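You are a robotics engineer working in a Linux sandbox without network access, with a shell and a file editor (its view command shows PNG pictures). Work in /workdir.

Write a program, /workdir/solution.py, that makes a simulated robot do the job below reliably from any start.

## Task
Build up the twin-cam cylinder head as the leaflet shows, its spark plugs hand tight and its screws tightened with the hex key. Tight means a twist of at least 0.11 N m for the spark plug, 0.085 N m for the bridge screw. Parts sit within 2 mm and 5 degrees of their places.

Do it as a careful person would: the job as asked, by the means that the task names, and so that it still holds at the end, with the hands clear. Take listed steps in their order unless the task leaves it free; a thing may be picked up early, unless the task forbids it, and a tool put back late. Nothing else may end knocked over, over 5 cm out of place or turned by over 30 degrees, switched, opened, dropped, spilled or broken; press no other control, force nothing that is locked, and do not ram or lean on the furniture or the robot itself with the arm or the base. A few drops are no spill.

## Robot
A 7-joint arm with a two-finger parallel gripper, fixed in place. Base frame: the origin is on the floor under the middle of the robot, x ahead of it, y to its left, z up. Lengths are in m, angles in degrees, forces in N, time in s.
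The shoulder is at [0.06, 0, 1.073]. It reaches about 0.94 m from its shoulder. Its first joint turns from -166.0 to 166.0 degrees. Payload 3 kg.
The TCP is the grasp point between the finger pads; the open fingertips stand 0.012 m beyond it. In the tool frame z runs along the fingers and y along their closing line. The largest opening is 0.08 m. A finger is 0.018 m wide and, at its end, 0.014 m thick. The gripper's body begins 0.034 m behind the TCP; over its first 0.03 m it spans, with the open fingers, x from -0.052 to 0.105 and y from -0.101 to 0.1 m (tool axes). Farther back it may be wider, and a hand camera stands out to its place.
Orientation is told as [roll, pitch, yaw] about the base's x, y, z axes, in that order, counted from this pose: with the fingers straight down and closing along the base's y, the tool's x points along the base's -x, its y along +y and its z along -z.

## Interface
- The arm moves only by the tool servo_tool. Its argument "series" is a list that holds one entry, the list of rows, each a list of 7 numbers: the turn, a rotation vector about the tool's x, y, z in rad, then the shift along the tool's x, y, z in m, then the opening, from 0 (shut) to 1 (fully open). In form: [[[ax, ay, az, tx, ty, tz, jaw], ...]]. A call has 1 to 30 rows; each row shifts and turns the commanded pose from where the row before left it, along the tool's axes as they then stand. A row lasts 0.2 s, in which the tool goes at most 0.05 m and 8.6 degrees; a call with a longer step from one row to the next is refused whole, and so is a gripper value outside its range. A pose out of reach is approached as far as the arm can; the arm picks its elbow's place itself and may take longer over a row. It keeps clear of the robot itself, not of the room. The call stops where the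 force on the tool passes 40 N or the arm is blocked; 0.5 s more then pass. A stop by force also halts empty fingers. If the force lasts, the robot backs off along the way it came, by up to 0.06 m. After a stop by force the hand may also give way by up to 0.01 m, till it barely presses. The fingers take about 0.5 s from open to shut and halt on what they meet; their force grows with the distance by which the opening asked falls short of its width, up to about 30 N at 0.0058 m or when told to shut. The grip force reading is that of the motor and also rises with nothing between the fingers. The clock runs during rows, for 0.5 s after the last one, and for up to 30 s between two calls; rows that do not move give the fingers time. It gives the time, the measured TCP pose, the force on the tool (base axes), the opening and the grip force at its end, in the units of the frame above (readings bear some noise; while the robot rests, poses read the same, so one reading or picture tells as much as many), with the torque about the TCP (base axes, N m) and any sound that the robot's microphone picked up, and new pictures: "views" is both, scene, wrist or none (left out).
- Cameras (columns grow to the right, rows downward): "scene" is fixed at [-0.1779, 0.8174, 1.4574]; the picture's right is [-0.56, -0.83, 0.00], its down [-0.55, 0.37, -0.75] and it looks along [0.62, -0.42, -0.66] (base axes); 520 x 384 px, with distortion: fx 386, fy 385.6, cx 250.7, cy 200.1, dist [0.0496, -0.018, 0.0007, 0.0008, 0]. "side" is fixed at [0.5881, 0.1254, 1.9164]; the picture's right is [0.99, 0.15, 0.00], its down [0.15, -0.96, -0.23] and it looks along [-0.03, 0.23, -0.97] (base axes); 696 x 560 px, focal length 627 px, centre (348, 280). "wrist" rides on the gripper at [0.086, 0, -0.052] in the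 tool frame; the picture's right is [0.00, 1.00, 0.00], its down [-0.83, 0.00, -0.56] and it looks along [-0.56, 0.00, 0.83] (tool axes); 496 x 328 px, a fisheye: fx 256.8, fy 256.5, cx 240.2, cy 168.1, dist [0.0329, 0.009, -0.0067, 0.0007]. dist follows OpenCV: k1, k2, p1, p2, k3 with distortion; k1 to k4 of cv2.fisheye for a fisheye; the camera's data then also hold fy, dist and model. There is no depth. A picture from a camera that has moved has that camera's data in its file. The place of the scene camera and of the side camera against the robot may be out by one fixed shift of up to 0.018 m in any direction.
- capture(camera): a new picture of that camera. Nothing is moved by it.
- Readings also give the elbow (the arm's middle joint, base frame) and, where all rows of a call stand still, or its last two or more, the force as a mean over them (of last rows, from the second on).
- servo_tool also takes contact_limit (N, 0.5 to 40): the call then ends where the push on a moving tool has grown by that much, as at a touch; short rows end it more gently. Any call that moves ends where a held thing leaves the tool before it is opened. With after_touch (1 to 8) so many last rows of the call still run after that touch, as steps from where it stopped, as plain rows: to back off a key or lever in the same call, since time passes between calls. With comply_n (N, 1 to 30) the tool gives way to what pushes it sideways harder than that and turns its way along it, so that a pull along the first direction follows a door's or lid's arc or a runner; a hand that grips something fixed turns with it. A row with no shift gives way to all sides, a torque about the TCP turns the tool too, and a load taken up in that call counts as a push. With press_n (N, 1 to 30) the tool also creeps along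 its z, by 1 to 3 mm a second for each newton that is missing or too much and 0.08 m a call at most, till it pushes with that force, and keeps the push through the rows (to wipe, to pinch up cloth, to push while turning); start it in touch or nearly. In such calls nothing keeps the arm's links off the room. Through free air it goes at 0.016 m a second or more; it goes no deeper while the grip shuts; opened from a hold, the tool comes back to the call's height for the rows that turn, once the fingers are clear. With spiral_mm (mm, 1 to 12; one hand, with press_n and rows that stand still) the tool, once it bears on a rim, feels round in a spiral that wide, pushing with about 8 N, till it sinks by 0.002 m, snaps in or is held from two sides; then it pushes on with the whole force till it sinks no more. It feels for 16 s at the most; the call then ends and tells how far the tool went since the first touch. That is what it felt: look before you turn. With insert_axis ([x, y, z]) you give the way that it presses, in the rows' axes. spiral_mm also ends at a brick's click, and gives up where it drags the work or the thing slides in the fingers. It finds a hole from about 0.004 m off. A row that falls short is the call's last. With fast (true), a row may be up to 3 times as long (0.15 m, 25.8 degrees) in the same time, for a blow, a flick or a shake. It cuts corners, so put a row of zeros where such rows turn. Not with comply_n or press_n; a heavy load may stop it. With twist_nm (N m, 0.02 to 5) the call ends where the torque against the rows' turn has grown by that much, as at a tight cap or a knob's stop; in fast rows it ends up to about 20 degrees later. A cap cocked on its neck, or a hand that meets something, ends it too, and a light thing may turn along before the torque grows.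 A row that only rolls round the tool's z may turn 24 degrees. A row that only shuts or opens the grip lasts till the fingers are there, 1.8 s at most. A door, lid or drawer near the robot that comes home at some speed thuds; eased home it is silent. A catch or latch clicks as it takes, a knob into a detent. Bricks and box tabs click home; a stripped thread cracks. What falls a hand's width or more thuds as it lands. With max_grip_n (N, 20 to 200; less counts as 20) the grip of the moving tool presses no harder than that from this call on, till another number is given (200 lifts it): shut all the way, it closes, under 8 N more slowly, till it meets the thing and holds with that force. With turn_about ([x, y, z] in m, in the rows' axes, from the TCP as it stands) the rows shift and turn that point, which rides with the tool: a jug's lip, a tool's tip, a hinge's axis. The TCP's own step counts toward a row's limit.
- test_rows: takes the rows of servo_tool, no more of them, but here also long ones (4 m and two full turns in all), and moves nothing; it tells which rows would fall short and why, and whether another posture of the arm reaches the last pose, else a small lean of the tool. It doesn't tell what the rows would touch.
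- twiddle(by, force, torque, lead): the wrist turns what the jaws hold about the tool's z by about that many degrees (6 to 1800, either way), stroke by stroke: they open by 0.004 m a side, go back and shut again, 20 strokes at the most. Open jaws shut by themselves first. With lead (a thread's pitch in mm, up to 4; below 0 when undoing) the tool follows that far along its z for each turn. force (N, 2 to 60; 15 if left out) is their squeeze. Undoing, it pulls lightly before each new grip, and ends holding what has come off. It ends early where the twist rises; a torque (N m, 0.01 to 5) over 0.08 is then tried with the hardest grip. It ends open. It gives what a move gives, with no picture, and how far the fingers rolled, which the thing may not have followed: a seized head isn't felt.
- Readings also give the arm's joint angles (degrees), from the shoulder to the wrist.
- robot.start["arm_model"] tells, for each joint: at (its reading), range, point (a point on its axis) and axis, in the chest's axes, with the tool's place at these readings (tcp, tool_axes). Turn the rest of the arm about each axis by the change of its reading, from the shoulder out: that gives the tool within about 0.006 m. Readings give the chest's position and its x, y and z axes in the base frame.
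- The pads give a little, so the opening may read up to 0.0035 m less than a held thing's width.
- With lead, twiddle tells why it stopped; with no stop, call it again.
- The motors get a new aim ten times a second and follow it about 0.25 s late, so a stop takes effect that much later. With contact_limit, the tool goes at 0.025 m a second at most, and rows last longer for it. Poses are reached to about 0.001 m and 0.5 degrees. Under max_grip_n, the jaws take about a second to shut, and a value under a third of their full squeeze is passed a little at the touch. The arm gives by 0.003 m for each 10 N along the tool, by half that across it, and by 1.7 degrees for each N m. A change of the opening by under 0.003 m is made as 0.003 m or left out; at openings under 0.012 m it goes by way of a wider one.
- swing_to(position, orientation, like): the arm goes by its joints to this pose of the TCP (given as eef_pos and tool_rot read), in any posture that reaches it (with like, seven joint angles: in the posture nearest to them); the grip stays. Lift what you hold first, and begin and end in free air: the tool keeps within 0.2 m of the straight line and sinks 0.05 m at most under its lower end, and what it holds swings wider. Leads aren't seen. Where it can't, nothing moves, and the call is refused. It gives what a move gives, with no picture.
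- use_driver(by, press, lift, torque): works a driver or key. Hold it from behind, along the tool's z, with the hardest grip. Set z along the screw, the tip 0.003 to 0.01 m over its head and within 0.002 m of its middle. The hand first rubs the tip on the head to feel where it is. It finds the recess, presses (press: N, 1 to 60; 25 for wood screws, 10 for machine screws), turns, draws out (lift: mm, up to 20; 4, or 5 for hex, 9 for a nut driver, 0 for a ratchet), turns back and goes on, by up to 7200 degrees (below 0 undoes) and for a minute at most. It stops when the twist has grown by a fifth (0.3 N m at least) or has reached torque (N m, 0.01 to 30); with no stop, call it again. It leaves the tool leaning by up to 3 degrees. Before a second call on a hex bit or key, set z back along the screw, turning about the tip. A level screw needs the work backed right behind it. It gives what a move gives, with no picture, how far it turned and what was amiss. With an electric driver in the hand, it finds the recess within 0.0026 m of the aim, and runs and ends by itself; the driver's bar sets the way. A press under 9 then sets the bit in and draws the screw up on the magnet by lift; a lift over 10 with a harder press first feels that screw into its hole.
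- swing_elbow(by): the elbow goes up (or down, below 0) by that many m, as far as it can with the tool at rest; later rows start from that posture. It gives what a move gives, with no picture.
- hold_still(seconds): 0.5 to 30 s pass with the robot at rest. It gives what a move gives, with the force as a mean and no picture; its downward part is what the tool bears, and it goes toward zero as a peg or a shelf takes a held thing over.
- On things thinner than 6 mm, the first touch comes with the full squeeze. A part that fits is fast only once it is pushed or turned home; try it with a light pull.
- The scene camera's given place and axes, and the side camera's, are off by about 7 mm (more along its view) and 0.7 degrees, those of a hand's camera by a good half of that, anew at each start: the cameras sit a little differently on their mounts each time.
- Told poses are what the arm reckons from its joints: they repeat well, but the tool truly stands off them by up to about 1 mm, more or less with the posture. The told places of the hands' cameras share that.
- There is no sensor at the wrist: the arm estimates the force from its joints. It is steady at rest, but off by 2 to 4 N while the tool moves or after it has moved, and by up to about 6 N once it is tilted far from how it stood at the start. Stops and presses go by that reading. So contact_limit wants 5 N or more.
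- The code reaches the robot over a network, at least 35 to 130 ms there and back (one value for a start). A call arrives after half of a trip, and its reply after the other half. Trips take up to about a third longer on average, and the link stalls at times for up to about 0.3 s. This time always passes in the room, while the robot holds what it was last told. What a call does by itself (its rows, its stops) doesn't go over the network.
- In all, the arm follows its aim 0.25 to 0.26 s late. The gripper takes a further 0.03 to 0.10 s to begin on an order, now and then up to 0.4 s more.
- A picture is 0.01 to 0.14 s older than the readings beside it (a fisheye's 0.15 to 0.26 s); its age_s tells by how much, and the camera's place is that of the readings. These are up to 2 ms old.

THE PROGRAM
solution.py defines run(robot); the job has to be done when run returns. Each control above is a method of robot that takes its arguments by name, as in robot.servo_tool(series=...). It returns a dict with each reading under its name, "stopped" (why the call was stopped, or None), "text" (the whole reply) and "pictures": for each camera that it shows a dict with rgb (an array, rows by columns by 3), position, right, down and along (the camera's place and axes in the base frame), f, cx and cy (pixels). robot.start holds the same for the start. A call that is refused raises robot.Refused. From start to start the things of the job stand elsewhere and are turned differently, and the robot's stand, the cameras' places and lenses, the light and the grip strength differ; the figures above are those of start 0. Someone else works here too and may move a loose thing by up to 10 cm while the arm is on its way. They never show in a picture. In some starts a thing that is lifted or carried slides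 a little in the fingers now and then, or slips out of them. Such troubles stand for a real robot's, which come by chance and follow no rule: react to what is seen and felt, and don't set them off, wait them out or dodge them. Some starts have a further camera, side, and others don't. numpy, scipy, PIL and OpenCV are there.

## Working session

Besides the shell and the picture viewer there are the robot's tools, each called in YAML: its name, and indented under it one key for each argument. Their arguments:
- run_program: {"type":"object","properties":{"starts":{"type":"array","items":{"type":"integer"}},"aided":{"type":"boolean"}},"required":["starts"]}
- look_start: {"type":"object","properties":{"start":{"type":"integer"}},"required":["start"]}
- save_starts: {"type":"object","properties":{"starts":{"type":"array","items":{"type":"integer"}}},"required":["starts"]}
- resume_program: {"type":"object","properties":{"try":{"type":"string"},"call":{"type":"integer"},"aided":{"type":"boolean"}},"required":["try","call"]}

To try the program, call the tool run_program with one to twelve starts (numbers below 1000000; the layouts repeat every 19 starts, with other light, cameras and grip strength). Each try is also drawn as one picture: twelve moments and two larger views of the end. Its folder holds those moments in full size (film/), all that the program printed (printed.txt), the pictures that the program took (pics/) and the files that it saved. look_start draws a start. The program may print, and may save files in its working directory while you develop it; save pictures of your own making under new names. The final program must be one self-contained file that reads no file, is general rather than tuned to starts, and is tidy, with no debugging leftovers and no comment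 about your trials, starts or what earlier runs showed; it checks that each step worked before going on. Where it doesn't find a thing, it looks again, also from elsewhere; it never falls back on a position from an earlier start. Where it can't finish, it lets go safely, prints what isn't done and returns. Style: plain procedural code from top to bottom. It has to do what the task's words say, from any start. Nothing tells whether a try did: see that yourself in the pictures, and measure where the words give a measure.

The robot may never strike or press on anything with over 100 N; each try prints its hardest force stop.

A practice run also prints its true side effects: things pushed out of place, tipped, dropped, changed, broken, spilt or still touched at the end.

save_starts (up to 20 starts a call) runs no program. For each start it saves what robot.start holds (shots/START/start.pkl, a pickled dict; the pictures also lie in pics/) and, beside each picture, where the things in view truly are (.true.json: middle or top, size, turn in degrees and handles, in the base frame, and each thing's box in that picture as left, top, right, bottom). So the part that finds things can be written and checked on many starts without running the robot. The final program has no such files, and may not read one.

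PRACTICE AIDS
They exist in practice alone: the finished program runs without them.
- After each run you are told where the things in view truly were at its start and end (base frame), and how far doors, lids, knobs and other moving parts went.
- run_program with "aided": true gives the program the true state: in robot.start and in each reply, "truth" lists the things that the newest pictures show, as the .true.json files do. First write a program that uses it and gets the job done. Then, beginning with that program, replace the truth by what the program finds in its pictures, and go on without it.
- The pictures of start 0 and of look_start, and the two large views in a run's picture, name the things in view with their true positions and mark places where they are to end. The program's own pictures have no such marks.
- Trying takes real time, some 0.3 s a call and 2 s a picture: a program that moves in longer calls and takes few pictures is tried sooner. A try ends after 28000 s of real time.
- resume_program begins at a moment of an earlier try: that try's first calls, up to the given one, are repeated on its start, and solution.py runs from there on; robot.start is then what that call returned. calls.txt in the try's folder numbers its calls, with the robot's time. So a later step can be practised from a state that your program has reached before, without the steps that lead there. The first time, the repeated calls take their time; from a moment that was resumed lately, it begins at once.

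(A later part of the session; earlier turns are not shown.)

```bash
cd /workdir; sed -n 1060,1560p solution.py
```

```text
        poses[:, :3, 3] += chance.normal(0, 0.005 * min(spread, 1), (6000, 3))
        poses = poses[np.argsort(-rate(poses))[:100]]
    return poses[0]


def strewn_key(cams):
    """The likeliest pose of a key that rests in any way at all, with its handle on red and its shaft on black."""
    chance, poses, centre = np.random.default_rng(0), np.tile(np.eye(4), (30000, 1, 1)), np.zeros((1, 3))
    spots = np.vstack([on_level(cam, 4 * np.argwhere(cam['colours'][::4, ::4, RED])[:, ::-1], room['bench'] + height)
                       for cam in cams for height in np.arange(0.004, 0.17, 0.005)] + [centre])
    poses[:, :3, 3] = chance.choice(spots, len(poses))
    poses = poses[(votes(cams, RED, poses, centre) > 1.5) & (headroom(relief(0.008), poses, centre) > 0.003)]
    handle, shaft = np.mgrid[-32:33:8, -5:6:10, -6:7:12].reshape(3, -1).T / 1000, np.linspace(0.3 * TIP, TIP, 12)

    def rate(poses):
        sunk = np.clip(room['bench'] - (poses[:, 2, :3] @ corners_of('key').T).min(1) - poses[:, 2, 3], 0, 1)
        return votes(cams, RED, poses, handle) + 0.5 * votes(cams, BLACK, poses, shaft) - 100 * sunk

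    return best_rated(poses, rate, chance) if len(poses) else None


def find_strewn_key(cams):
    for cam in cams:
        sort_colours(cam)
    key = dict(kind='key', pose=strewn_key(cams), fitted=False)
    views = [] if key['pose'] is None else best_views(cams, 'key', key['pose'])
    if len(views) > 1 and refit(views, key, 0.004, 8) * shown(views, key) > 0.6:
        things.append(key)


def search(cams, zone, guesses=()):
    """Look through pictures for all that is missing. Guesses are things that may still be where they were."""
    for cam in cams:
        sort_colours(cam)
    for thing in things:
        if thing is not arm['load']:
            blank_out(cams, thing)
    for kind in missing():
        if kind == 'stand':
            for base in of_kind('block') + of_kind('rack'):
                blank_out(cams, base, ())
        poses = [pose for score, pose in likely_poses(cams, kind, zone) if score > (0.55 if kind in CAMS else 0.62)]
        poses += [thing['pose'] for thing in guesses if thing['kind'] == kind]
        for needed in (0.7, 0.45):      # the plainest matches are taken first
            for pose in poses:
                if is_new(kind, pose):
                    thing, views = dict(kind=kind, pose=pose, fitted=False), best_views(cams, kind, pose)
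                    fits = len(views) > (kind in GRIPS) and (locate(views, thing) > needed or kind == 'leaflet')
                    if fits and is_new(kind, thing['pose']):
                        add_thing(cams, thing)
    if 'key' in missing():
        find_strewn_key([dict(cam) for cam in cams])


def overhead(target, height):
    """An easy tool pose whose camera looks down on a point, as squarely as it can."""
    ways = np.array([(spin, lean) for spin in (0, 180) for lean in (-34, -20, 0, 20, 34, 50)])
    views = [viewpoint(target, height, *way) for way in ways]
    joints, reached = solve_joints(views)
    slant = np.array([angle((view @ room['mount'])[:3, 2], -Z) for view in views])
    costs = slant / 15 + 6 * strain(joints) + abs(ways[:, 0] - spin_of(arm['pose'])) / 300 + 100 * ~reached
    return views[costs.argmin()]


def survey(rows):
    """Pictures from above of the bench, along rows of (y, height, x's) in the head's frame."""
    cams = []
    for y, height, xs in rows:
        for x in xs:
            spot = apply(room['head'], (x, y, -DECK))
            if radius(spot) < 0.98:
                spot -= unit((spot - SHOULDER) * [1, 1, 0]) * max(0, radius(spot) - 0.85)
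                view = overhead(spot, height)
                spare = min(view[2, 3] - room['bench'] - 0.16,
                            headroom(relief(0.02), view[None], hand_points())[0] - 0.03)
                travel(shift(0, 0, max(0, -spare)) @ view, 0.17)
                cams.append(look())
    return cams


FIRST_ROWS = [(-0.17, 0.27, np.linspace(-0.51, 0.51, 7)), (-0.02, 0.35, (0.42, 0.25, -0.25, -0.42)),
              (0.12, 0.27, np.linspace(-0.51, 0.51, 7))]
SECOND_ROWS = [(y, 0.22, np.linspace(-0.56, 0.56, 8)) for y in (-0.24, -0.06, 0.17)]


# ---------------------------------------------------------------- finding what has fallen on to the head

def on_head(thing):
    x, y, z = apply(inverse(room['head']), middle_of(thing['kind'], thing['pose']))
    return abs(x) < 0.13 and abs(y) < 0.1 and z > -0.01


def change_between(before, cam):
    """The difference between two pictures of the head from one place, without the parts that are known to be on it."""
    pixels = np.indices(cam['clear'].shape)[::-1].transpose(1, 2, 0)
    pixels = project(before, on_level(cam, pixels, room['head'][2, 3]))
    old, new = sample(before['rgb'], pixels) + 20, cam['rgb'] + 20
    clear = cam['clear'] * (sample(before['clear'], pixels) > 0.99)
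    for thing in filter(on_head, things):
        clear[covered(cam, thing['kind'], thing['pose'], 3)] = 0
    old *= np.median((new / old)[covered(cam, 'head', room['head'], 0) & (clear > 0)], 0)
    changed = np.clip(np.abs(cv2.GaussianBlur(np.log(new / old), (0, 0), 1)).max(2) / 0.2 - 0.2, 0, 1)
    return dict(cam, rgb=new - old, clear=clear, colours=(changed * clear)[..., None])


def stray_pose(views, kind):
    """The pose of a round thing that fits these differences best. The search runs in a frame with x along its axis."""
    middle, backdrop = middle_of(kind, np.eye(4)), [box((-60, -200, -200), (-50, 200, 200), STEEL)]
    marks = outline_of(SHAPES[kind], middle + 0.15 * X, Z, [(backdrop, np.eye(4))])
    marks, within = marks[::1 + len(marks) // 70], turn(Y, 90) @ shift(-middle)
    points, lowest = 0.8 * apply(within, marks[::2, :3]), room['head'][2, 3] + 0.6 * corners_of(kind)[:, 0].max()

    def rate(poses):
        scores = 0.1 * votes(views, 0, poses, points) - 500 * np.maximum(lowest - poses[:, 2, 3], 0)
        for view in views:
            _, y, z = np.einsum('nij,ni->jn', poses[:, :3, :3], view['pose'][:3, 3] - poses[:, :3, 3])
            facing = poses.copy()
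            facing[:, :3, :3] @= Rotation.from_rotvec(np.arctan2(y, -z)[:, None] * X).as_matrix()
            scores += edge_strength(view, marks, facing @ within).mean(1)
        return scores

    spots = apply(room['head'], np.mgrid[-100:101:5, -80:81:5, 5:60:5].reshape(3, -1).T / 1000)
    places = np.array([shift(spot) for spot in spots])
    places = places[np.argsort(-votes(views, 0, places, np.clip(points, -0.008, 0.008)))[:300]]
    pose = best_rated(places, rate, np.random.default_rng(0))
    return pose @ turn(Z, 180 * (kind == 'large tappet' and pose[2, 0] < 0)) @ within       # its ends look alike


def right_way_round(cams, pose):
    """A small tappet's pose, turned end for end if need be: its upper end has a dark middle."""
    rings, agreement = [ring_marks(np.zeros(3), r, LIGHTER, 12)[:, :3] for r in (0.0115, 0.005)], 0
    for cam in cams:
        facing = unit(apply(inverse(pose), cam['pose'][:3, 3]))[2]
        end = pose @ shift(0, 0, 0.024 * (facing > 0))
        rim, middle = (np.median(sample(cam['rgb'], project(cam, apply(end, ring[None])))) for ring in rings)
        agreement += facing if middle < 0.7 * rim else -facing
    return pose if agreement > 0 else pose @ lying(0.024, 180)


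def find_stray(cams, kind):
    """The likeliest plug or tappet on the head, and how well its outline fits."""
    views = [change_between(mount_camera(before), cam) for before, cam in zip(room['bare head'], cams)]
    tries = [dict(kind=kind, pose=stray_pose(views, kind), fitted=False)]
    if kind in TAPPETS:     # its bulk looks much the same whichever way it rests
        lies = [turn(Z, yaw) @ turn(Y, 90) for yaw in range(0, 360, 20)]
        for way in lies + [np.eye(4)] + [turn(Y, 180)] * (kind == 'small tappet'):
            tries.append(dict(tries[0], pose=shift(middle_of(kind, tries[0]['pose'])) @ way @ shift(-0.012 * Z)))
            rough_fit(views, tries[-1])
    shares = [refit(views, thing, 0.003, 6, (4, 4, 2.5, 2)) * shown(views, thing) for thing in tries]
    thing = tries[np.argmax(shares)]
    if kind == 'small tappet':
        thing['pose'] = upright(kind, right_way_round(cams, thing['pose']))
    return thing, max(shares)


def search_head(kind):
    """Look for a plug or a tappet on the head, by comparing that with the pictures of it that were taken at first."""
    cams = []
    for before in room['bare head']:
        travel(before['reading'], DECK + 0.1)
        cams.append(look())
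    thing, share = find_stray(cams, kind)
    if share > 0.5:
        things.append(thing)


# ---------------------------------------------------------------- room for the hand

MAP = np.array([0.8, 0.5])      # half the size of the height map, in the head's frame; a cell is 1 mm wide
PLAY = 0.0035                   # how far an open finger stands off the thing that it takes or leaves


def map_frame(slope):
    """Base frame to map. With a slope, the map is sheared: it shows the room for a hand that comes in aslant."""
    shear = np.eye(4)
    shear[:2, 2] = np.negative(slope)
    return shear @ shift(*MAP, DECK) @ inverse(room['head'])


def heights(thing, slope):
    """The cells of the height map that a thing covers, and its heights there over the bench."""
    key = thing['pose'].tobytes(), slope
    if key not in thing.setdefault('mapped', {}):
        pose = map_frame(slope) @ thing['pose']
        corners = apply(pose, corners_of(thing['kind']))[:, :2]
        low, high = (np.clip(ends * 1000, 0, 2000 * MAP).astype(int)
                     for ends in (corners.min(0), corners.max(0) + 0.002))
        cells = np.mgrid[low[0]:high[0], low[1]:high[1], 1000:1001].transpose(1, 2, 3, 0)[:, :, 0] / 1000
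        top = 1 - cast(SHAPES[thing['kind']], apply(inverse(pose), cells), -inverse(pose)[:3, 2])[0]
        thing['mapped'][key] = np.s_[low[0]:high[0], low[1]:high[1]], top
    return thing['mapped'][key]


def relief(margin, without=None, slope=(0, 0), kinds=tuple(SHAPES)):
    """The height map of all things of these kinds but one, each grown sideways by a margin."""
    level = np.zeros((2000 * MAP).astype(int), np.float32)
    for thing in things:
        if thing is not without and thing is not arm['load'] and thing['kind'] in kinds:
            cells, top = heights(thing, slope)
            level[cells] = np.maximum(level[cells], top)
    disc = cv2.getStructuringElement(cv2.MORPH_ELLIPSE, (int(2000 * margin) + 1,) * 2)
    return cv2.dilate(level, disc), map_frame(slope)


def headroom(terrain, poses, points):
    """For each pose, the least height of its points over a height map."""
    level, poses = terrain[0], np.float32(terrain[1] @ poses)
    at = poses[:, :3, :3] @ np.float32(points).swapaxes(-1, -2) + poses[:, :3, 3:]
    rows, columns = (np.clip(at[:, i] * 1000 + 0.5, 0, level.shape[i] - 1).astype(np.int32) for i in (0, 1))
    return (at[:, 2] - level[rows, columns]).min(1)


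def skin(low, high, step):
    """Points on the faces of a box that is given in mm."""
    axes = [np.linspace(a, b, int(np.ceil((b - a) / step)) + 1) for a, b in zip(low, high)]
    points = np.stack(np.meshgrid(*axes), -1).reshape(-1, 3)
    return points[((points == low) | (points == high)).any(1)] / 1000


FINGER = np.vstack([skin((-9, 0, -6), (9, 14.5, 12), 3.7), skin((-9, 6, -15), (9, 21, -9), 6),
                    skin((-9, 4, -34), (9, 26, -20), 7)])
BODY = np.array([((-20, -101, -68), (20, 101, -34)), ((-35, -101, -100), (35, 101, -75)),
                 ((-52, -22, -82), (-25, 22, -45)), ((30, -19, -100), (108, 19, -66)),
                 ((56, -19, -60), (103, 19, -58)), ((74, -19, -52), (96, 19, -49)),
                 ((-42, -101, -165), (42, 45, -103)), ((-20, 45, -130), (20, 101, -103)),
                 ((-45, -45, -260), (45, 45, -170))])
PALM = np.vstack([skin(*ends, step) for ends, step in zip(BODY, (10, 14, 10, 13, 10, 10, 19, 19, 23))])
BALL = np.array([(x, y, -np.sqrt(0.058 ** 2 - x * x - y * y))
                 for x, y, _ in grid(0.056, 0.056, 0.016).reshape(-1, 3) if np.hypot(x, y) < 0.058])


def fingers(opening):
    return np.vstack([(FINGER + opening / 2 * Y) * [1, side, 1] for side in (-1, 1)])


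def arm_headroom(terrain, joints):
    """The same for the arm's wrist and forearm, whose shell bulges to one side."""
    _, axes, points = chain(joints)
    balls = [points[:, 5] + back * (points[:, 3] - points[:, 5]) + aside * axes[:, 5] for back, aside in
             ((0, -0.005), (0, 0.04), (0, 0.075), (0.15, 0.07), (0.3, 0.07), (0.2, 0), (0.4, 0), (0.7, 0), (1, 0))]
    shell = np.concatenate([ball[:, None] + BALL for ball in balls], 1)
    return headroom(terrain, np.tile(np.eye(4), (len(joints), 1, 1)), shell)


def strain(joints):
    """Grows from zero as a posture comes near the ends of the joints' ranges, or two pairs of axes line up at once."""
    low, high = np.array(arm['model']['range']).T
    low[3] = 18
    return ((np.clip(1 - np.minimum(joints - low, high - joints) / 25, 0, 1) ** 2).sum(1)
            + np.clip(1 - np.hypot(joints[:, 1], joints[:, 5]) / 25, 0, 1))


def surroundings(thing, slope=(0, 0)):
    """Height maps without a thing, grown by several margins in mm."""
    return {margin: relief(margin / 1000, thing, slope) for margin in (1, 4, 8, 13)}


def times_among(tools, tried):
    """For each of these tool poses, how many of the tried ones are much the same."""
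    return sum((np.linalg.norm(tools[:, :3, 3] - tool[:3, 3], axis=1) < 0.02)
               & (np.abs(tools - tool).max((1, 2)) < 0.3) for tool in tried)


def tool_costs(tools, openings, maps):
    """How awkward each of these tool poses is; infinity where the hand has no room or the arm does not reach."""
    cost = (angle(tools[:, :3, 2], -Z) / 35) ** 2 + 4 * np.abs(tools[:, 2, 1])
    good = (tools[:, 2, 2] < -0.45) & (np.abs(tools[:, 2, 1]) < 0.72)
    for opening in np.unique(openings[good]):
        some = np.flatnonzero(good & (openings == opening))
        good[some] = headroom(maps[1], tools[some], fingers(opening)) > 0.0004
        some = some[good[some]]
        cost[some] += sum(weight * (headroom(maps[margin], tools[some], fingers(opening)) < 0)
                          for margin, weight in ((4, 1.5), (8, 0.5)))
    good[good] = headroom(maps[4], tools[good], PALM) > 0.002
    if good.any():
        joints, reached = solve_joints(tools[good])
        spare = arm_headroom(maps[8], joints)
        cost[good] += (4 * strain(joints) + np.clip(2 - headroom(maps[13], tools[good], PALM) / 0.004, 0, 2)
                       + np.clip(2 - spare / 0.025, 0, 2))
        good[good] = reached & (spare > 0.01)
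    good &= times_among(tools, arm['blocked']) < 2
    return np.where(good, cost + 6 * times_among(tools, arm['failed']), np.inf)


# ---------------------------------------------------------------- ways to hold things
# A grip is the tool's pose in the thing's frame, the thing's width there, a cost, and what it is good for:
# to fit the thing into its place, to carry it, to drag it between the fingers, or to press on it with shut fingers.

FIT, CARRY, DRAG, PRESS = ANY_USE = 0, 1, 2, 3


def grip(middle, closing, pointing, width, cost, use, within=np.eye(4)):
    """The pads' middle lies at a point given in mm. The hand may take it either way round."""
    axes = np.array([np.cross(closing, pointing), closing, pointing]).T
    pose = frame(axes, np.array(middle) / 1000) @ shift(0, 0, -0.003)
    return [dict(pose=within @ pose @ turn(Z, half), width=width / 1000, cost=cost, use=use,
                 opening=0.0 if use == PRESS else min(width / 1000 + 2 * PLAY, 0.08)) for half in (0, 180)]


def slanted(degrees, toward=X):
    """Down the z axis, leaning toward another axis."""
    return np.sin(np.radians(degrees)) * toward - np.cos(np.radians(degrees)) * Z


def corner(degrees):
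    """How far a pad reaches beyond its middle, in mm, when the hand leans by this much."""
    return 9 * (abs(np.sin(np.radians(degrees))) + abs(np.cos(np.radians(degrees))))


SLANTS = 0, -15, 15, -30, 30, -43, 43


def stem_grips(at, width, depths, fits):
    """Grips across a plug or a screw; the pads reach past its axis by one of the depths."""
    return [g for n, depth in enumerate(depths) for slant in (35, 45, 55, 70, 90, 110, 125, 135)
            for g in grip((depth - corner(slant), 0, at), Y, slanted(slant), width,
                          1.5 * n + (abs(slant - 45) / 20 if fits and slant < 60 else 0),
                          FIT if fits and slant < 60 and n < 2 else CARRY)]


def skew_grips(kind, at, skews, tips, asides=(0,), slants=SLANTS):
    """Grips at an angle to a lying plug or screw, which turns between the pads.

    They take it so far from its middle, the pads stand aside by so much, and the fingertips end at these heights (mm).
    """
    rest, grips = STOCK[kind][1][0], []
    axis = 1000 * apply(rest, (size_of(kind) / 2 + at / 1000) * Z)[2] * Z
    for skew, aside in product(skews, asides):
        within = inverse(rest) @ shift(at / 1000, 0, 0) @ turn(Z, skew)
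        points = 1000 * apply(inverse(within), surface_of(kind))
        between = points[abs(points[:, 0] - aside) < 12, 1]
        cost = 3 + abs(np.sin(np.radians(2 * skew))) + abs(aside) / 4
        for (n, tip), slant in product(enumerate(tips), slants):
            middle = np.array([aside, (between.min() + between.max()) / 2, tip + corner(slant)])
            if np.abs(apply(turn(Y, slant), middle - axis)[::2]).max() < 7.7:       # the axis lies between the pads
                grips += grip(middle, Y, slanted(slant), np.ceil(np.ptp(between)), cost + n, CARRY, within)
    return grips


def press_grips(points, within=np.eye(4)):
    """The shut fingertips on top of a thing, at one of these points in mm."""
    return [g for point in points for yaw in range(0, 180, 15) for slant in SLANTS
            for g in grip((0, 0, corner(slant)), Y, slanted(slant), 0, 3, PRESS,
                          within @ shift(np.array(point) / 1000) @ turn(Z, yaw) @ shift(offset(slant) / 1000, 0, 0))]


def offset(slant):
    """Where the pads' middle lies, in mm, from the lowest edge of fingertips that lean by this much."""
    return 9 * np.sign(slant) * (np.cos(np.radians(slant)) - abs(np.sin(np.radians(slant))))


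def tappet_grips(width):
    return ([g for slant in (0, 10, 20, 30, 40)
             for g in grip((0, 0, 11.7 + corner(slant)), Y, slanted(slant), width, 0, FIT)]
            + [g for x, z, slant in ((0, 14, 15), (0, 14, 30), (0, 14, 45), (-7, 18, 47), (0, 9, 155), (0, 9, 180))
               for g in grip((x, 0, z), Y, slanted(slant), width, 1 - x / 3, CARRY)]
            + [g for slant in range(45, 136, 15)
               for g in grip((-3, 0, 12 + (90 - slant) / 15), Y, slanted(slant), width, 2, CARRY)]
            + [g for slant in (0, 15) for roll in (-12, 12)
               for g in grip((0, 0, 0), Y, slanted(slant), width + 3, 3, CARRY, shift(0, 0, 0.02) @ turn(X, roll))]
            + [g for slant in (0, 15, 30, 45)
               for g in grip((offset(slant), 0, 24 + corner(slant)), Y, slanted(slant), 0, 3, PRESS)])


def cam_grips(balance):
    """Grips on a camshaft. The farther from its point of balance it is held, the sooner it tips in the fingers."""
    stations = [(-42, z, 0, 17.6, z / 2 + 1, FIT) for z in (-2, 0, 1.5)] + [(-6, -3.5, 0, 17.6, 0, FIT)]
    stations += [(1 if slant > 20 else -4, 0, slant, 17.6, 1 + abs(slant) / 15, FIT) for slant in (0, -15, 15, -30, 30)]
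    stations += [(42, 0, 0, 17.6, 5, DRAG), (-88, 0, 0, 22, 5, DRAG), (-86, 0, -20, 22, 5, DRAG)]
    stations += [(90, 0, slant, 22, 5, DRAG) for slant in (20, 0, -20, -40)]
    across = [g for x, z, slant, width, cost, use in stations for roll in (*range(0, 360, 6), -9, -15)
              for g in grip((x, 0, z), Y, slanted(slant), width,
                            cost + 7 * (abs(x - balance) > 30 and use == FIT), use, turn(X, roll))]
    on_lobes = [(roll, 4, DRAG) for roll in range(-180, 180, 10)] + [(roll, 25, CARRY) for roll in range(-40, 41, 10)]
    return across + [g for roll, cost, use in on_lobes
                     for g in grip((0, 0, 18.3), X, -Z, 61.4, cost, use, turn(X, roll))]


def bridge_grips(side, use):
    return ([g for at in (0, -14, 14, -26, 26, -45, 45, -62, 62) for slant in SLANTS
             for g in grip((0, at, 3.5 + corner(slant)), X, slanted(slant, Y), 18, abs(at) / 12 + abs(slant) / 30,
                           use if abs(at) < 30 else DRAG, side)]
            + press_grips([(0, at, 18) for at in (0, -45, 45)], side))


def key_grips():
    """Grips across the handle; on its ends, to set a fallen key upright; and for moving the key as it has fallen."""
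    flat, steep = inverse(STOCK['key'][1][1]), SLANTS + (-53, 53)
    return ([g for slant in steep
             for g in grip((0, 0, -3 if slant else 0), Y, slanted(slant), 16.5, 0, CARRY if slant else FIT)]
            + [g for slant in steep for g in grip((0, 0, 0), X, slanted(slant, Y), 73.5, 1, CARRY)]
            + [g for slant in (-55, -45, 45, 55)
               for g in grip((0, -5.7 * np.sign(slant), 0), X, slanted(slant, Y), 73.5, 3, CARRY)]
            + [g for x in (-22, 22) for slant in SLANTS
               for g in grip((x, 0, 1.5 + corner(slant)), Y, slanted(slant), 19.4, 3, CARRY, flat)]
            + [g for slant in (0, -15, 15)
               for g in grip((0, 23, 1.5 + corner(slant)), X, slanted(slant, Y), 14, 3, CARRY, flat)]
            + [g for y in (26, 40) for g in grip((0, y, 1.5 + corner(43)), X, slanted(-43, Y), 14, y / 5, CARRY, flat)]
            + [g for yaw in range(0, 360, 30) for g in grip((0, 0, -75), X, slanted(135, Y), 6, 4, DRAG, turn(Z, yaw))]
            + [g for y in (45, 70, 90) for slant in SLANTS
               for g in grip((0, y, 1 + corner(slant)), X, slanted(slant, Y), 6, 4, DRAG, flat)]
            + press_grips([(x, 0, 16.4) for x in (0, -22, 22)], flat))


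GRIPS = {
    'plug': stem_grips(50, 12, (8.5, 6, 4), True) + stem_grips(27, 21, (8,), False) + stem_grips(59, 12, (6,), False)
            + skew_grips('plug', 7, (-45, -30, -15, 15, 30, 45, 90), (1.5, 6))
            + press_grips([(-11, 0, 20), (12, 0, 16), (25, 0, 16)], inverse(STOCK['plug'][1][0])),
    'screw': stem_grips(27.7, 10, (3.9, 2.5), True) + stem_grips(12, 6, (2.7,), False)
             + skew_grips('screw', 0, range(-75, 91, 15), (0.8, 2.5))
             + skew_grips('screw', 12, (*range(-50, 51, 10), -80, 80, 90), (0.8,), (0, -4, 4, -7, 7),
                          SLANTS + (-36, 36)),
    'large tappet': tappet_grips(30),
    'small tappet': tappet_grips(26),
    'inlet cam': cam_grips(-44),
    'exhaust cam': cam_grips(-22),
    'bridge': [g for n, side in enumerate(SIDES) for g in bridge_grips(side, CARRY if n else FIT)],
    'key': key_grips(),
}


def sound_grips(kind, grips):
    """Those grips in which the thing keeps clear of the hand's body, and the camera sees the tip of an upright key."""
    points, sound = surface_of(kind), []
    for grip in grips:
        near = 1000 * apply(inverse(grip['pose']), points)
        near = near[near[:, 2] < -30, None]
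        if not ((near > BODY[:, 0] - 2) & (near < BODY[:, 1] + 2)).all(2).any():
            eye = apply(grip['pose'], (0.086, 0, -0.052))
            from_above = kind == 'key' and grip['pose'][2, 2] <= -0.5
            if not from_above or np.isinf(cast(SHAPES[kind][:1], eye, unit([0.8 * TIP - eye]))[0]):
                sound.append(grip)
    return sound


GRIPS = {kind: sound_grips(kind, grips) for kind, grips in GRIPS.items()}


def likenesses(kind, pose):
    """All poses in which a thing looks and fits just as in this one."""
    return np.array([pose @ turn(Z, a) for a in range(0, 360, 10 if kind in ROUND else 360 if kind in CAMS else 180)])


def levelled(kind, pose):
    """A screw whose head lies on the bench is taken as if it lay flat, even where its tip rests on something."""
    head = apply(pose, 0.0277 * Z)
    if kind != 'screw' or abs(pose[2, 2]) > 0.5 or head[2] > room['bench'] + 0.008:
        return pose
    return shift(*head[:2], room['bench']) @ turn(Z, heading(pose[:3, 2])) @ shift(-0.0121, 0, 0) @ STOCK[kind][1][0]


def grip_costs(kind, pose, uses, maps, wanted=True):
    """For each grip on a thing in this pose, its cost and the tool's pose. Only wanted grips with these uses count."""
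    poses, openings, costs, use = (np.array([g[key] for g in GRIPS[kind]])
                                   for key in ('pose', 'opening', 'cost', 'use'))
    tools = likenesses(kind, levelled(kind, pose))[:, None] @ poses
    tried = np.zeros(tools.shape[:2], bool) | (np.isin(use, uses) & wanted)
    table = np.full(tried.shape, np.inf)
    table[tried] = tool_costs(tools[tried], np.broadcast_to(openings, tried.shape)[tried], maps)
    return table.min(0) + costs, tools[table.argmin(0), np.arange(len(costs))]


# ---------------------------------------------------------------- getting about

def hand_points():
    """Points on the hand and on what it holds, in the tool's frame."""
    load = [apply(arm['held'], surface_of(arm['load']['kind']))] if arm['load'] else []
    return np.vstack([fingers(arm['opening']), PALM] + load)


def raised(poses, joints, levels):
    """Poses that the arm reaches with these joint angles, at higher levels; drawn in where those are out of reach."""
    steps = np.maximum(0, levels - poses[:, 2, 3])[:, None] * Z
    wrists = chain(joints)[2][:, 5] - SHOULDER + steps
    steps[:, :2] = -1.1 * unit(wrists[:, :2]) * np.maximum(0, np.linalg.norm(wrists, axis=1) - STRETCH)[:, None]
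    return np.array([shift(step) @ pose for step, pose in zip(steps, poses)])


def route(goal, height):
    """Poses along the arm's own easy way to a goal, at least this high over the bench, and clear of all things."""
    joints = np.linspace(solve_joints([arm['pose']], [arm['joints']])[0][0], solve_joints([goal])[0][0], 150)
    fine = chain(joints)[0]
    fine[0], fine[-1] = arm['pose'], goal
    level = np.maximum(fine[:, 2, 3], room['bench'] + height)
    if things:
        ground, to_map = relief(0.02)
        terrain = np.maximum(ground, 0.015), to_map
        clear = np.minimum(headroom(terrain, fine, hand_points()), arm_headroom(terrain, joints) - 0.025)
        level = maximum_filter1d(np.maximum(level, fine[:, 2, 3] + 0.02 - clear), 15)
    fine = raised(fine, joints, np.minimum(np.maximum.accumulate(level), np.maximum.accumulate(level[::-1])[::-1]))
    poses = [fine[0]]
    for pose in fine:
        off, askew = apart(poses[-1], pose)
        if off > 0.03 or askew > 6.3:
            poses.append(pose)
    return poses + [fine[-1]]


def travel(goal, height=0.0):
    """Go over everything on the bench, and down to a pose. If its posture hinders it, the arm swings round high up."""
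    try:
```

```bash
cd /workdir; sed -n 1560,2060p solution.py
```

```text
    try:
        move(*route(goal, height), goal)
    except Trouble:
        check_grip()
        high = raised(np.array([arm['pose'], goal]), np.array([arm['joints'], *solve_joints([goal])[0]]),
                      room['bench'] + 0.34)
        send(rows_along(high[:1]))
        angles = Rotation.from_matrix((high[1] @ DOWN)[:3, :3]).as_euler('xyz', degrees=True)
        call('swing_to', position=high[1][:3, 3].tolist(), orientation=angles.tolist(),
             like=solve_joints(high[1:])[0][0].tolist())
        move(high[1], goal)
    check_grip()


def make_room(goal):
    """Raise the elbow if the arm, the way it stands, would come too near something at a goal just below."""
    for needed in (0.02, 0.004):
        if arm_headroom(relief(0.008), solve_joints([goal], [arm['joints']])[0])[0] > needed:
            return
        call('swing_elbow', by=0.2)
    raise Trouble('there is no room for the arm')


def pictures_of(place, distance, n, facing=-Z):
    """Pictures of a place from n sides, as unlike as can be, facing about this way and past what the hand holds."""
    views = np.array([viewpoint(place, distance + extra, spin, lean) @ shift(0, 0.07 if arm['load'] else 0, 0)
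                      for extra in (0, 0.07) for spin in (-90, 0, 90, 180) for lean in (-20, 0, 20, 35, 50)])
    sights, maps = (views @ room['mount'])[:, :3, 2], surroundings(None)
    costs = tool_costs(views, np.full(len(views), 0.08), maps) + np.repeat([0, 3], len(views) // 2)
    spins = np.array([abs(spin_of(view) - spin_of(arm['pose'])) for view in views])
    costs += angle(sights, facing) / (20 if n > 1 else 5) + spins / 200
    costs[headroom(maps[13], views, hand_points()) < 0.015] = np.inf
    cams, spread = [], np.full(len(views), 45.0)
    for _ in range(n):
        best = np.argmin(costs - spread / 6)
        if np.isinf(costs[best]):
            raise Trouble('there is no room to look')
        travel(views[best], 0.1)
        cams.append(look())
        spread = np.minimum(spread, angle(sights, sights[best]))
    return cams


def take_stock(rows):
    search(survey(rows), dict(pose=room['head'] @ shift(0, -0.02, -DECK), half=(0.66, 0.32)))


def is_gone(cams, thing):
    """Whether pictures that ought to show a thing's outline do not."""
    outline, pose, seen, shown = outline_among(thing, thing['pose']), thing['pose'], 0, 0
    for cam in cams:
        marks = outline(apply(inverse(pose), cam['pose'][:3, 3]))
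        if len(marks):
            seen += edge_strength(cam, marks, pose[None]).sum()
            shown += sample(cam['clear'], project(cam, apply(pose, marks[None, :, :3]))).sum()
    return shown > 30 and seen < 0.2 * shown


def look_round(place, doubted=None):
    """Look afresh at the bench round a place: forget what has gone from there, and search for all that is missing."""
    below = np.array([*place[:2], room['bench']])
    cams = pictures_of(below, 0.24 + np.clip(place[2] - room['bench'] - 0.02, 0, 0.06), 3)
    gone = []
    for thing in things:
        near = thing['kind'] != 'leaflet' and np.linalg.norm((thing['pose'][:3, 3] - below)[:2]) < 0.18
        if not thing['fitted'] and thing is not arm['load'] and (thing is doubted or near and is_gone(cams, thing)):
            gone.append(thing)
    for thing in gone:
        forget(thing)
    tall = [thing for thing in gone if middle_of(thing['kind'], thing['pose'])[2] > room['bench'] + 0.05]
    search(cams, dict(pose=shift(below), half=(0.24, 0.24)), tall)
    for thing in gone:
        if thing['kind'] in missing():
            x, y, _ = apply(inverse(room['head']), middle_of(thing['kind'], thing['pose']))
            cams = survey([(np.clip(y + aside, -0.25, 0.15), 0.28, x + aside * np.array([-1, 1]))
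                           for aside in (-0.09, 0.09)])
            search(cams, dict(pose=room['head'] @ shift(x, y, -DECK), half=(0.3, 0.3)))
        if thing['kind'] in missing() and thing['kind'] in ('plug', *TAPPETS) and not arm['load']:
            search_head(thing['kind'])


def find_again(thing):
    """A thing may not be where it was thought to be: look for it near there."""
    look_round(middle_of(thing['kind'], thing['pose']), thing)


def loose(kind):
    """The things of a kind that are not fitted. If none is known, the whole bench is searched."""
    for rows in (FIRST_ROWS, SECOND_ROWS, None):
        found = [thing for thing in of_kind(kind) if not thing['fitted']]
        if found:
            return found
        if rows is None:
            raise Lost('no %s is to be found' % kind)
        take_stock(rows)


# ---------------------------------------------------------------- taking and putting

# Things that hold the key or a camshaft: where that then stands in their frames, and how deep it has gone in.
HOSTS = {'stand': ([(0, 0, 0.112)], 0.030), 'block': ([(-0.095, 0, 0.111), (-0.035, 0, 0.111)], 0.011),
         'rack': ([(0, -0.04, 0.036), (0, 0.04, 0.036)], 0.011)}
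EMPTY = 0.001       # fingers that shut further than this hold nothing


def hosts(kind):
    return of_kind('rack') if kind in CAMS else of_kind('block') + of_kind('stand') if kind == 'key' else []


def has_slipped():
    return arm['load'] is not None and arm['opening'] < max(arm['width'] - 0.003, EMPTY)


def check_grip():
    if has_slipped():
        raise Trouble('the %s has slipped out of the fingers' % arm['load']['kind'])


def way_out(tool, way=Z):
    """The way along which open fingers come and go; a rolled hand keeps square to their closing line."""
    roll = tool[2, 1]
    return way if abs(roll) < 0.08 else (Z - roll * tool[:3, 1]) / (1 - roll ** 2)


def stand_off(tools, way):
    """The poses from which open fingers come in along a way to these poses of the tool."""
    terrain, points = relief(0.004), np.vstack([fingers(0.08), PALM])
    lifts = np.full(len(tools), 0.045)
    for _ in range(20):
        poses = np.array([shift(lift * way_out(tool, way)) @ tool for lift, tool in zip(lifts, tools)])
        lifts += 0.005 * (headroom(terrain, poses, points) < 0.008)
    return poses


def approach(thing, tool, opening, way=Z):
    """Look at a thing from above and bring the fingers down to it. Gives False if it is not just where it was."""
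    kind, before, above = thing['kind'], thing['pose'], stand_off([tool], way)[0] @ inverse(tool)
    arm['aim'], way = tool, way_out(tool, way)
    travel(above @ tool)
    if not thing['fitted'] and refit([look()], thing, reaches=(10, 6, 4, 2)) < 0.45:
        arm['failed'].append(tool)
        thing['pose'] = before
        find_again(thing)
        return False
    off, askew = apart(before, thing['pose'])
    if off > 0.002 or askew > 4:
        return False
    tool = thing['pose'] @ inverse(before) @ tool
    make_room(tool)
    set_jaws(opening)
    move(shift(-0.006 * way) @ above @ tool)
    if lower(tool) > 0.003:
        arm['blocked'].append(tool)
        move(above @ tool, step=0.015)
        look_round(tool[:3, 3])
        raise Trouble('the fingers met something on the way to the %s' % kind)
    return True


def grasp(thing, number):
    """Shut the fingers on a thing. They centre it and set it square, but do not shift it along the pads."""
    grip = GRIPS[thing['kind']][number]
    nominal = inverse(grip['pose'])
    seen = min(inverse(arm['pose']) @ likenesses(thing['kind'], thing['pose']),
               key=lambda pose: np.abs(pose - nominal).sum())
    error = seen @ grip['pose']
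    set_jaws(0)
    if arm['opening'] < EMPTY or not (grip['use'] > FIT or abs(arm['opening'] + 0.0008 - grip['width']) < 0.002):
        set_jaws(grip['opening'])
        rise(0.04, way_out(arm['pose']))
        find_again(thing)
        raise Trouble('the fingers did not get hold of the %s' % thing['kind'])
    held = shift(error[0, 3], 0, error[2, 3]) @ turn(Y, np.degrees(error[0, 2])) @ nominal
    arm.update(load=thing, grip=grip, number=number, held=held, width=arm['opening'])


def seeming_shift(cam, points, a, b):
    """How far apart, in m across the line of sight, these points of a thing are in two poses."""
    sights = [apply(pose, points) - cam['pose'][:3, 3] for pose in (a, b)]
    return (np.radians(angle(*sights)) * np.linalg.norm(sights[0], axis=1)).mean()


def gauge(cam):
    """See how the load sits in the fingers, in which it may have slid or turned. Tells how far it has moved there."""
    cam, thing = mount_camera(dict(cam)), arm['load']
    pose = cam['tool'] @ arm['held']
    outline = outline_among(thing, pose)
    marks = outline(apply(inverse(pose), cam['pose'][:3, 3]))
    slides = np.mgrid[-3:10.1:0.8, -9:9.1:1.5, -10:10.1:1].reshape(3, -1).T
    poses = np.array([shift(0, 0, -down / 1000) @ cam['tool'] @ shift(along / 1000, 0, 0) @ turn(Y, tilt) @ arm['held']
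                      for down, along, tilt in slides])
    strength = edge_strength(cam, marks, poses)
    crosswise, far = abs(marks[:, 3:6] @ arm['held'][1, :3]) > 0.7, apply(arm['held'], marks[:, :3])[:, 2] > 0.06
    scores = sum(strength[:, group].mean(1) for group in (crosswise & far, crosswise & ~far, ~crosswise) if group.any())
    best = poses[np.argmax(scores / (scores.max() + 1e-6) - np.abs(slides) @ [0.006, 0.01, 0.008])]
    seen, share = fit_pose([cam], outline, best, (0.001, 0.0003, 0.001, 0.5, 1, 0.5), (4, 2.5, 2), cam['tool'])
    moved = seeming_shift(cam, corners_of(thing['kind']), pose, seen)
    if share > 0.4 and (moved > 0.003 or thing['kind'] == 'key'):
        arm['held'] = inverse(cam['tool']) @ seen
        return moved
    return 0.0


def gauge_key(tool):
    """See how the key sits in the fingers, near a pose of the tool, where the bare bench lies behind its tip."""
    steps = sorted(grid(0.24, 0.24, 0.02).reshape(-1, 3), key=np.linalg.norm)
    poses = np.array([shift(step) @ tool for step in steps])
    tip, terrain = apply(arm['held'], TIP), relief(0.02)
    sight = tip - room['mount'][:3, 3]
    behind = tip + np.linspace(0, (room['bench'] - apply(tool, tip)[2]) / (tool[2, :3] @ sight), 30)[:, None] * sight
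    good = (headroom(terrain, poses, behind) > -0.001) & (headroom(terrain, poses, hand_points()) > 0.005)
    good &= inward(poses[:, :3, 3] + tool[:3, :3] @ behind[-1]) > 0
    good[good] = solve_joints(poses[good])[1]
    travel(poses[good.argmax()])
    gauge(look())


def let_go():
    """Open the fingers a little, and draw them off."""
    thing = arm['load']
    thing['pose'] = upright(thing['kind'], arm['pose'] @ arm['held'])
    arm['load'] = None
    set_jaws(max(arm['grip']['opening'], arm['opening'] + 2 * PLAY))
    rise(0.04, way_out(arm['pose']))


def aimed(tool):
    """A tool pose that was planned for the grip as it should be, set right for the grip as it is."""
    return tool @ inverse(arm['grip']['pose']) @ inverse(arm['held'])


def set_down(tool):
    """Put the load down on the bench, and see how it has come to lie."""
    thing, arm['aim'] = arm['load'], tool
    travel(shift(0, 0, 0.03) @ tool)
    make_room(tool)
    lower(shift(0, 0, 0.0005) @ tool)
    let_go()
    find_again(thing)


def feel_for_hole(goal, depth):
    """Try a screw's tip at one spot after another, till it goes in or gives way in the fingers."""
    axes, heights = turn(Z, heading(goal[:3, 2])), []
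    for step in sorted(grid(2, 1, 1).reshape(-1, 3), key=lambda step: np.linalg.norm(step * [1, 1.1, 0])):
        aside = shift(apply(axes, step * [0.002, 0.0015, 0])) @ goal
        settle(shift(0, 0, depth + 0.006) @ aside)
        heights.append(lower(aside))
        if has_slipped() or heights[-1] < max(depth - 0.003, heights[0] - 0.0012):
            return


def insert(tool, depth, host=None):
    """Lower the load into a hole or a bearing, which guides it over a last stretch of this depth, and let go of it."""
    kind, arm['aim'] = arm['load']['kind'], tool
    hover = shift(0, 0, depth + (0.045 if kind in CAMS else 0.028))
    if kind == 'key':
        gauge_key(hover @ tool)
    travel(hover @ aimed(tool))
    cam = look()
    if host:
        before = host['pose']
        if shown([cam], host) < 0.55 or refit([cam], host) < 0.4:
            host['pose'] = before
            if refit(pictures_of(middle_of(host['kind'], before), 0.22, 3), host) > 0.4:
                return insert(host['pose'] @ inverse(before) @ tool, depth)
            find_again(host)
            raise Trouble('the %s is not where it was' % host['kind'])
        tool = host['pose'] @ inverse(before) @ tool
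    if kind in RODS + ('bridge',) and gauge(cam):
        raise Trouble('the %s has slid in the fingers' % kind)
    goal = aimed(tool)
    make_room(goal)
    if kind == 'screw':
        feel_for_hole(goal, depth)
    else:
        settle(shift(0, 0, depth + 0.006) @ goal)
        if lower(goal) > 0.002:
            push_down(10, **{} if kind in CAMS else dict(spiral_mm=4))
    check_grip()
    if arm['pose'][2, 3] > goal[2, 3] + depth - 0.003:
        rise(depth + 0.02)
        raise Trouble('the %s does not go into its place' % kind)
    let_go()


def stow(tool):
    """Put the key into its stand or the block, or a camshaft into the rack, whichever the tool's pose is meant for."""
    thing = arm['load']
    kind, place = thing['kind'], (tool @ inverse(arm['grip']['pose']))[:2, 3]
    host = min(hosts(kind), key=lambda host: np.linalg.norm(host['pose'][:2, 3] - place) / size_of(host['kind']))
    insert(tool, HOSTS[host['kind']][1], host)
    if locate(pictures_of(middle_of(kind, thing['pose']), 0.22, 3), thing) < 0.45:
        find_again(thing)
        raise Trouble('the %s has not stayed in the %s' % (kind, host['kind']))


# ---------------------------------------------------------------- choosing grips and stopovers

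SPOTS = grid(0.65, 0.35, 0.005) - DECK * Z      # places on the bench, in the head's frame


def inward(points):
    """How far points lie inside the part of the bench over which things were found spread."""
    spots = apply(inverse(room['head']), points)[..., :2]
    return np.minimum(spots - room['spread'].min(0), room['spread'].max(0) - spots).min(-1)


def gaps(thing, height):
    """For each spot, how far it is to any other thing that is higher than this."""
    level, to_map = relief(0, thing)
    cells = tuple((apply(to_map @ room['head'], SPOTS)[..., :2] * 1000).astype(int).transpose(2, 0, 1))
    return cv2.distanceTransform(np.uint8(level <= height), cv2.DIST_L2, 3)[cells] / 1000


def worth(thing):
    """How well each spot suits a thing that is to be taken from there: clear of others, and in easy reach."""
    places, half = apply(room['head'], SPOTS), size_of(thing['kind']) / 2
    return (np.minimum(gaps(thing, 0.001) / (half + 0.05), 1) + np.minimum(gaps(thing, 0.06) / (half + 0.15), 1)
            + np.minimum(inward(places) / (half + 0.04), 1) - ((radius(places) - 0.6) / 0.3) ** 2)


def safe_rests(thing):
    """The ways in which a thing may be left on the bench. A camshaft would roll away."""
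    kind, fallen = thing['kind'], thing['pose'][2, 2] < 0.9
    rests = STOCK[kind][1]
    if kind in CAMS or kind == 'key':
        return rests[1:] if kind == 'key' and fallen else []
    if kind == 'bridge' and fallen:
        return [*SIDES[:3], ON_END]
    return rests if kind in TAPPETS else rests[:1]


def stopovers(thing):
    """Poses in which a thing can be left on the way, to be taken anew."""
    kind, rests, poses = thing['kind'], safe_rests(thing), []
    if hosts(kind):
        turns = ([turn(Z, yaw) @ turn(X, roll) for yaw in (0, 180) for roll in range(0, 360, 18)] if kind in CAMS
                 else [turn(Z, yaw) for yaw in range(0, 180, 15)])
        held = np.array([host['pose'] @ shift(spot) @ way
                         for host in hosts(kind) for spot in HOSTS[host['kind']][0] for way in turns])
        poses += list(held[headroom(relief(0, thing), held, surface_of(kind)) > (-0.004 if kind in CAMS else -0.04)])
    if rests:
        value, terrain, points = worth(thing), relief(0.012, thing), apply(rests[0], surface_of(kind)) * [1, 1, 0]
        for _ in range(2 if kind in TAPPETS else 4):
            spot = SPOTS[np.unravel_index(value.argmax(), value.shape)]
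            value[np.linalg.norm(SPOTS - spot, axis=2) < 0.12] = -np.inf
            for yaw in range(0, 360, 90 if kind in TAPPETS else 30):
                place = room['head'] @ shift(spot) @ turn(Z, yaw)
                if inward(apply(place, points)).min() > 0 and headroom(terrain, place[None], points)[0] > -0.001:
                    poses += [place @ rest for rest in rests]
    return poses


def leanings(kind, pose):
    """Poses in which a thing may be let go of aslant, since it settles into this one by itself."""
    if kind in TAPPETS:
        return [shift(0, 0, 0.0047) @ pose @ shift(0.012 * Z) @ turn(Y, tilt) @ shift(-0.012 * Z) for tilt in (-22, 22)]
    return [shift(0, 0, 0.0025) @ pose @ turn(X, 30)] if kind == 'key' and pose[2, 2] < 0.5 else []


def by_stopovers(thing, to_go):
    """For each grip, the cost of reaching the goal by way of stopovers, and the tool's pose at the first of them."""
    kind, maps, tables = thing['kind'], surroundings(thing), []
    for pose in stopovers(thing):
        costs, tools = grip_costs(kind, pose, (FIT, CARRY), maps)
        tables.append((costs, costs, tools))
        tables += [(costs + 4, *grip_costs(kind, aslant, (CARRY,), maps)) for aslant in leanings(kind, pose)]
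    if not tables:
        raise Trouble('there is no room to put the %s down' % kind)
    takes, puts, tools = (np.array(part) for part in zip(*tables))
    onward = to_go
    for _ in range(8):
        total = puts + 5 + (takes + onward).min(1, keepdims=True)
        onward = np.minimum(to_go, total.min(0))
    return total.min(0), tools[total.argmin(0), np.arange(len(to_go))]


def stop_over(tool):
    kind = arm['load']['kind']
    if kind in CAMS or kind == 'key' and (tool @ inverse(arm['grip']['pose']))[2, 2] > 0.5:
        stow(tool)
    else:
        set_down(tool)


def put_aside(to_go=None):
    """Leave the load at a stopover, which suits what is to follow if that is known."""
    thing = arm['load']
    costs, tools = by_stopovers(thing, np.zeros(len(GRIPS[thing['kind']])) if to_go is None else to_go)
    if np.isinf(costs[arm['number']]):
        raise Trouble('there is no room to put the %s down' % thing['kind'])
    stop_over(tools[arm['number']])


def outward(thing):
    """The slope on which the hand leans away from the nearest side of the head."""
    x, y, _ = apply(inverse(room['head']), middle_of(thing['kind'], thing['pose']))
    return (0.8 * np.sign(x), 0) if abs(x) - 0.02 > abs(y) else (0, 0.8 * np.sign(y))


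def best_pick(candidates, to_go):
    """The cheapest way to take one of these things, given what each grip costs from there on."""
    best = dict(cost=np.inf)
    for aslant in (False, True):
        for thing in candidates:
            slope = outward(thing) if aslant else (0, 0)
            way, maps = room['head'][:3, :3] @ (*slope, 1), surroundings(thing, slope)
            costs, tools = grip_costs(thing['kind'], thing['pose'], (FIT, CARRY), maps, np.isfinite(to_go))
            some = np.flatnonzero(np.isfinite(costs))
            if aslant and len(some):
                costs[some[~solve_joints(stand_off(tools[some], way))[1]]] = np.inf
            n = np.argmin(costs + to_go)
            if costs[n] + to_go[n] < best['cost']:
                best = dict(cost=costs[n] + to_go[n], thing=thing, number=n, tool=tools[n], way=way)
        if np.isfinite(best['cost']):
            break
    return best


def pick_up(plan):
    thing = plan['thing']
    if not approach(thing, plan['tool'], GRIPS[thing['kind']][plan['number']]['opening'], plan['way']):
        return False
    grasp(thing, plan['number'])
    rise(0.045 if thing['kind'] == 'key' else 0.025, plan['way'])
    check_grip()
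    return True


def fetch(kind, goal, uses=(FIT,), wanted=True):
    """Get a loose thing into a grip that suits a goal, with stopovers if need be. Gives the tool's pose there."""
    for _ in range(20):
        if arm['load'] and arm['load']['kind'] != kind:
            put_aside()
        strays = [thing for thing in loose(kind) if on_head(thing)][:1]
        to_go, ends = grip_costs(kind, goal, uses, surroundings(strays[0] if strays else None), wanted)
        if np.isinf(to_go.min()):
            raise Trouble('the hand does not get to the place of the %s' % kind)
        if arm['load']:
            if np.isfinite(to_go[arm['number']]):
                return ends[arm['number']]
            put_aside(to_go)
            continue
        candidates = strays or loose(kind)
        plan = best_pick([thing for thing in candidates
                          if kind in CAMS or not strays and (kind not in RODS or lies_flat(thing))], to_go)
        if plan['cost'] >= to_go.min() + 7:
            via, stops = by_stopovers(candidates[0], to_go)
            detour = best_pick(candidates, via)
            if detour['cost'] < plan['cost']:
                if pick_up(detour):
                    stop_over(stops[detour['number']])
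                continue
            if np.isinf(plan['cost']):
                dislodge(candidates, np.minimum(via, to_go) - to_go.min())
                continue
        if pick_up(plan):
            return ends[plan['number']]
    raise Trouble('no %s could be taken' % kind)


# ---------------------------------------------------------------- things that cannot be lifted where they lie

def plan_drag(thing, to_go):
    """The first of up to three straight drags with the fingers that bring a thing to where it can be lifted."""
    kind, maps, points = thing['kind'], surroundings(thing), surface_of(thing['kind'])
    spacing = (0.015, 0.0055) if kind in RODS else (0.02, 0.02)         # what rolls is dragged nearly along its axis
    moves = [(a, b) for a in (-1, 0, 1) for b in (-1, 0, 1) if a or b and kind not in RODS]
    axes = turn(Z, heading(thing['pose'][:3, 2 if kind in RODS else 0]))[:3, :2] * spacing
    firm = relief(0.001, thing, kinds=set(SHAPES) - set(ROUND))         # small parts may be pushed aside, at a cost
    least = min(headroom(firm, thing['pose'][None], points)[0], 0) - 0.001
    lifting = np.where([grip['use'] <= CARRY for grip in GRIPS[kind]], to_go, np.inf)
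    own, tools = grip_costs(kind, thing['pose'], ANY_USE, maps)
    costs, reached = {(0, 0): own}, {(0, 0): dict(cost=0)}
    for _ in range(3):
        lifts = []
        for cell, before in list(reached.items()):
            for a, b in moves:
                along = costs[cell]
                for n in range(1, 9):
                    last, end = (cell[0] + (n - 1) * a, cell[1] + (n - 1) * b), (cell[0] + n * a, cell[1] + n * b)
                    if end not in costs:
                        pose = shift(axes @ end) @ thing['pose']
                        free, clear = (headroom(terrain, pose[None], points)[0] > least for terrain in (firm, maps[1]))
                        free &= inward(middle_of(kind, pose)) > -0.005
                        costs[end] = grip_costs(kind, pose, ANY_USE, maps, free)[0] + (0 if clear else 12)
                    along = np.maximum(along, costs[end])
                    if np.isinf(along.min()):
                        break
                    plan = dict(thing=thing, grip=GRIPS[kind][along.argmin()], tool=tools[along.argmin()],
                                step=shift(axes @ end))
                    plan = {**plan, **before, 'cost': before['cost'] + 6 + along.min() + 0.3 * n}
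                    if plan['cost'] < reached.setdefault(end, plan)['cost']:
                        reached[end] = plan
                    barely = np.isinf(costs[last] + lifting).all()
                    lifts.append(dict(plan, cost=plan['cost'] + (costs[end] + lifting).min() + 4 * barely))
        best = min(lifts, key=lambda plan: plan['cost'], default=dict(cost=np.inf))
        if np.isfinite(best['cost']):
            break
    return best
```

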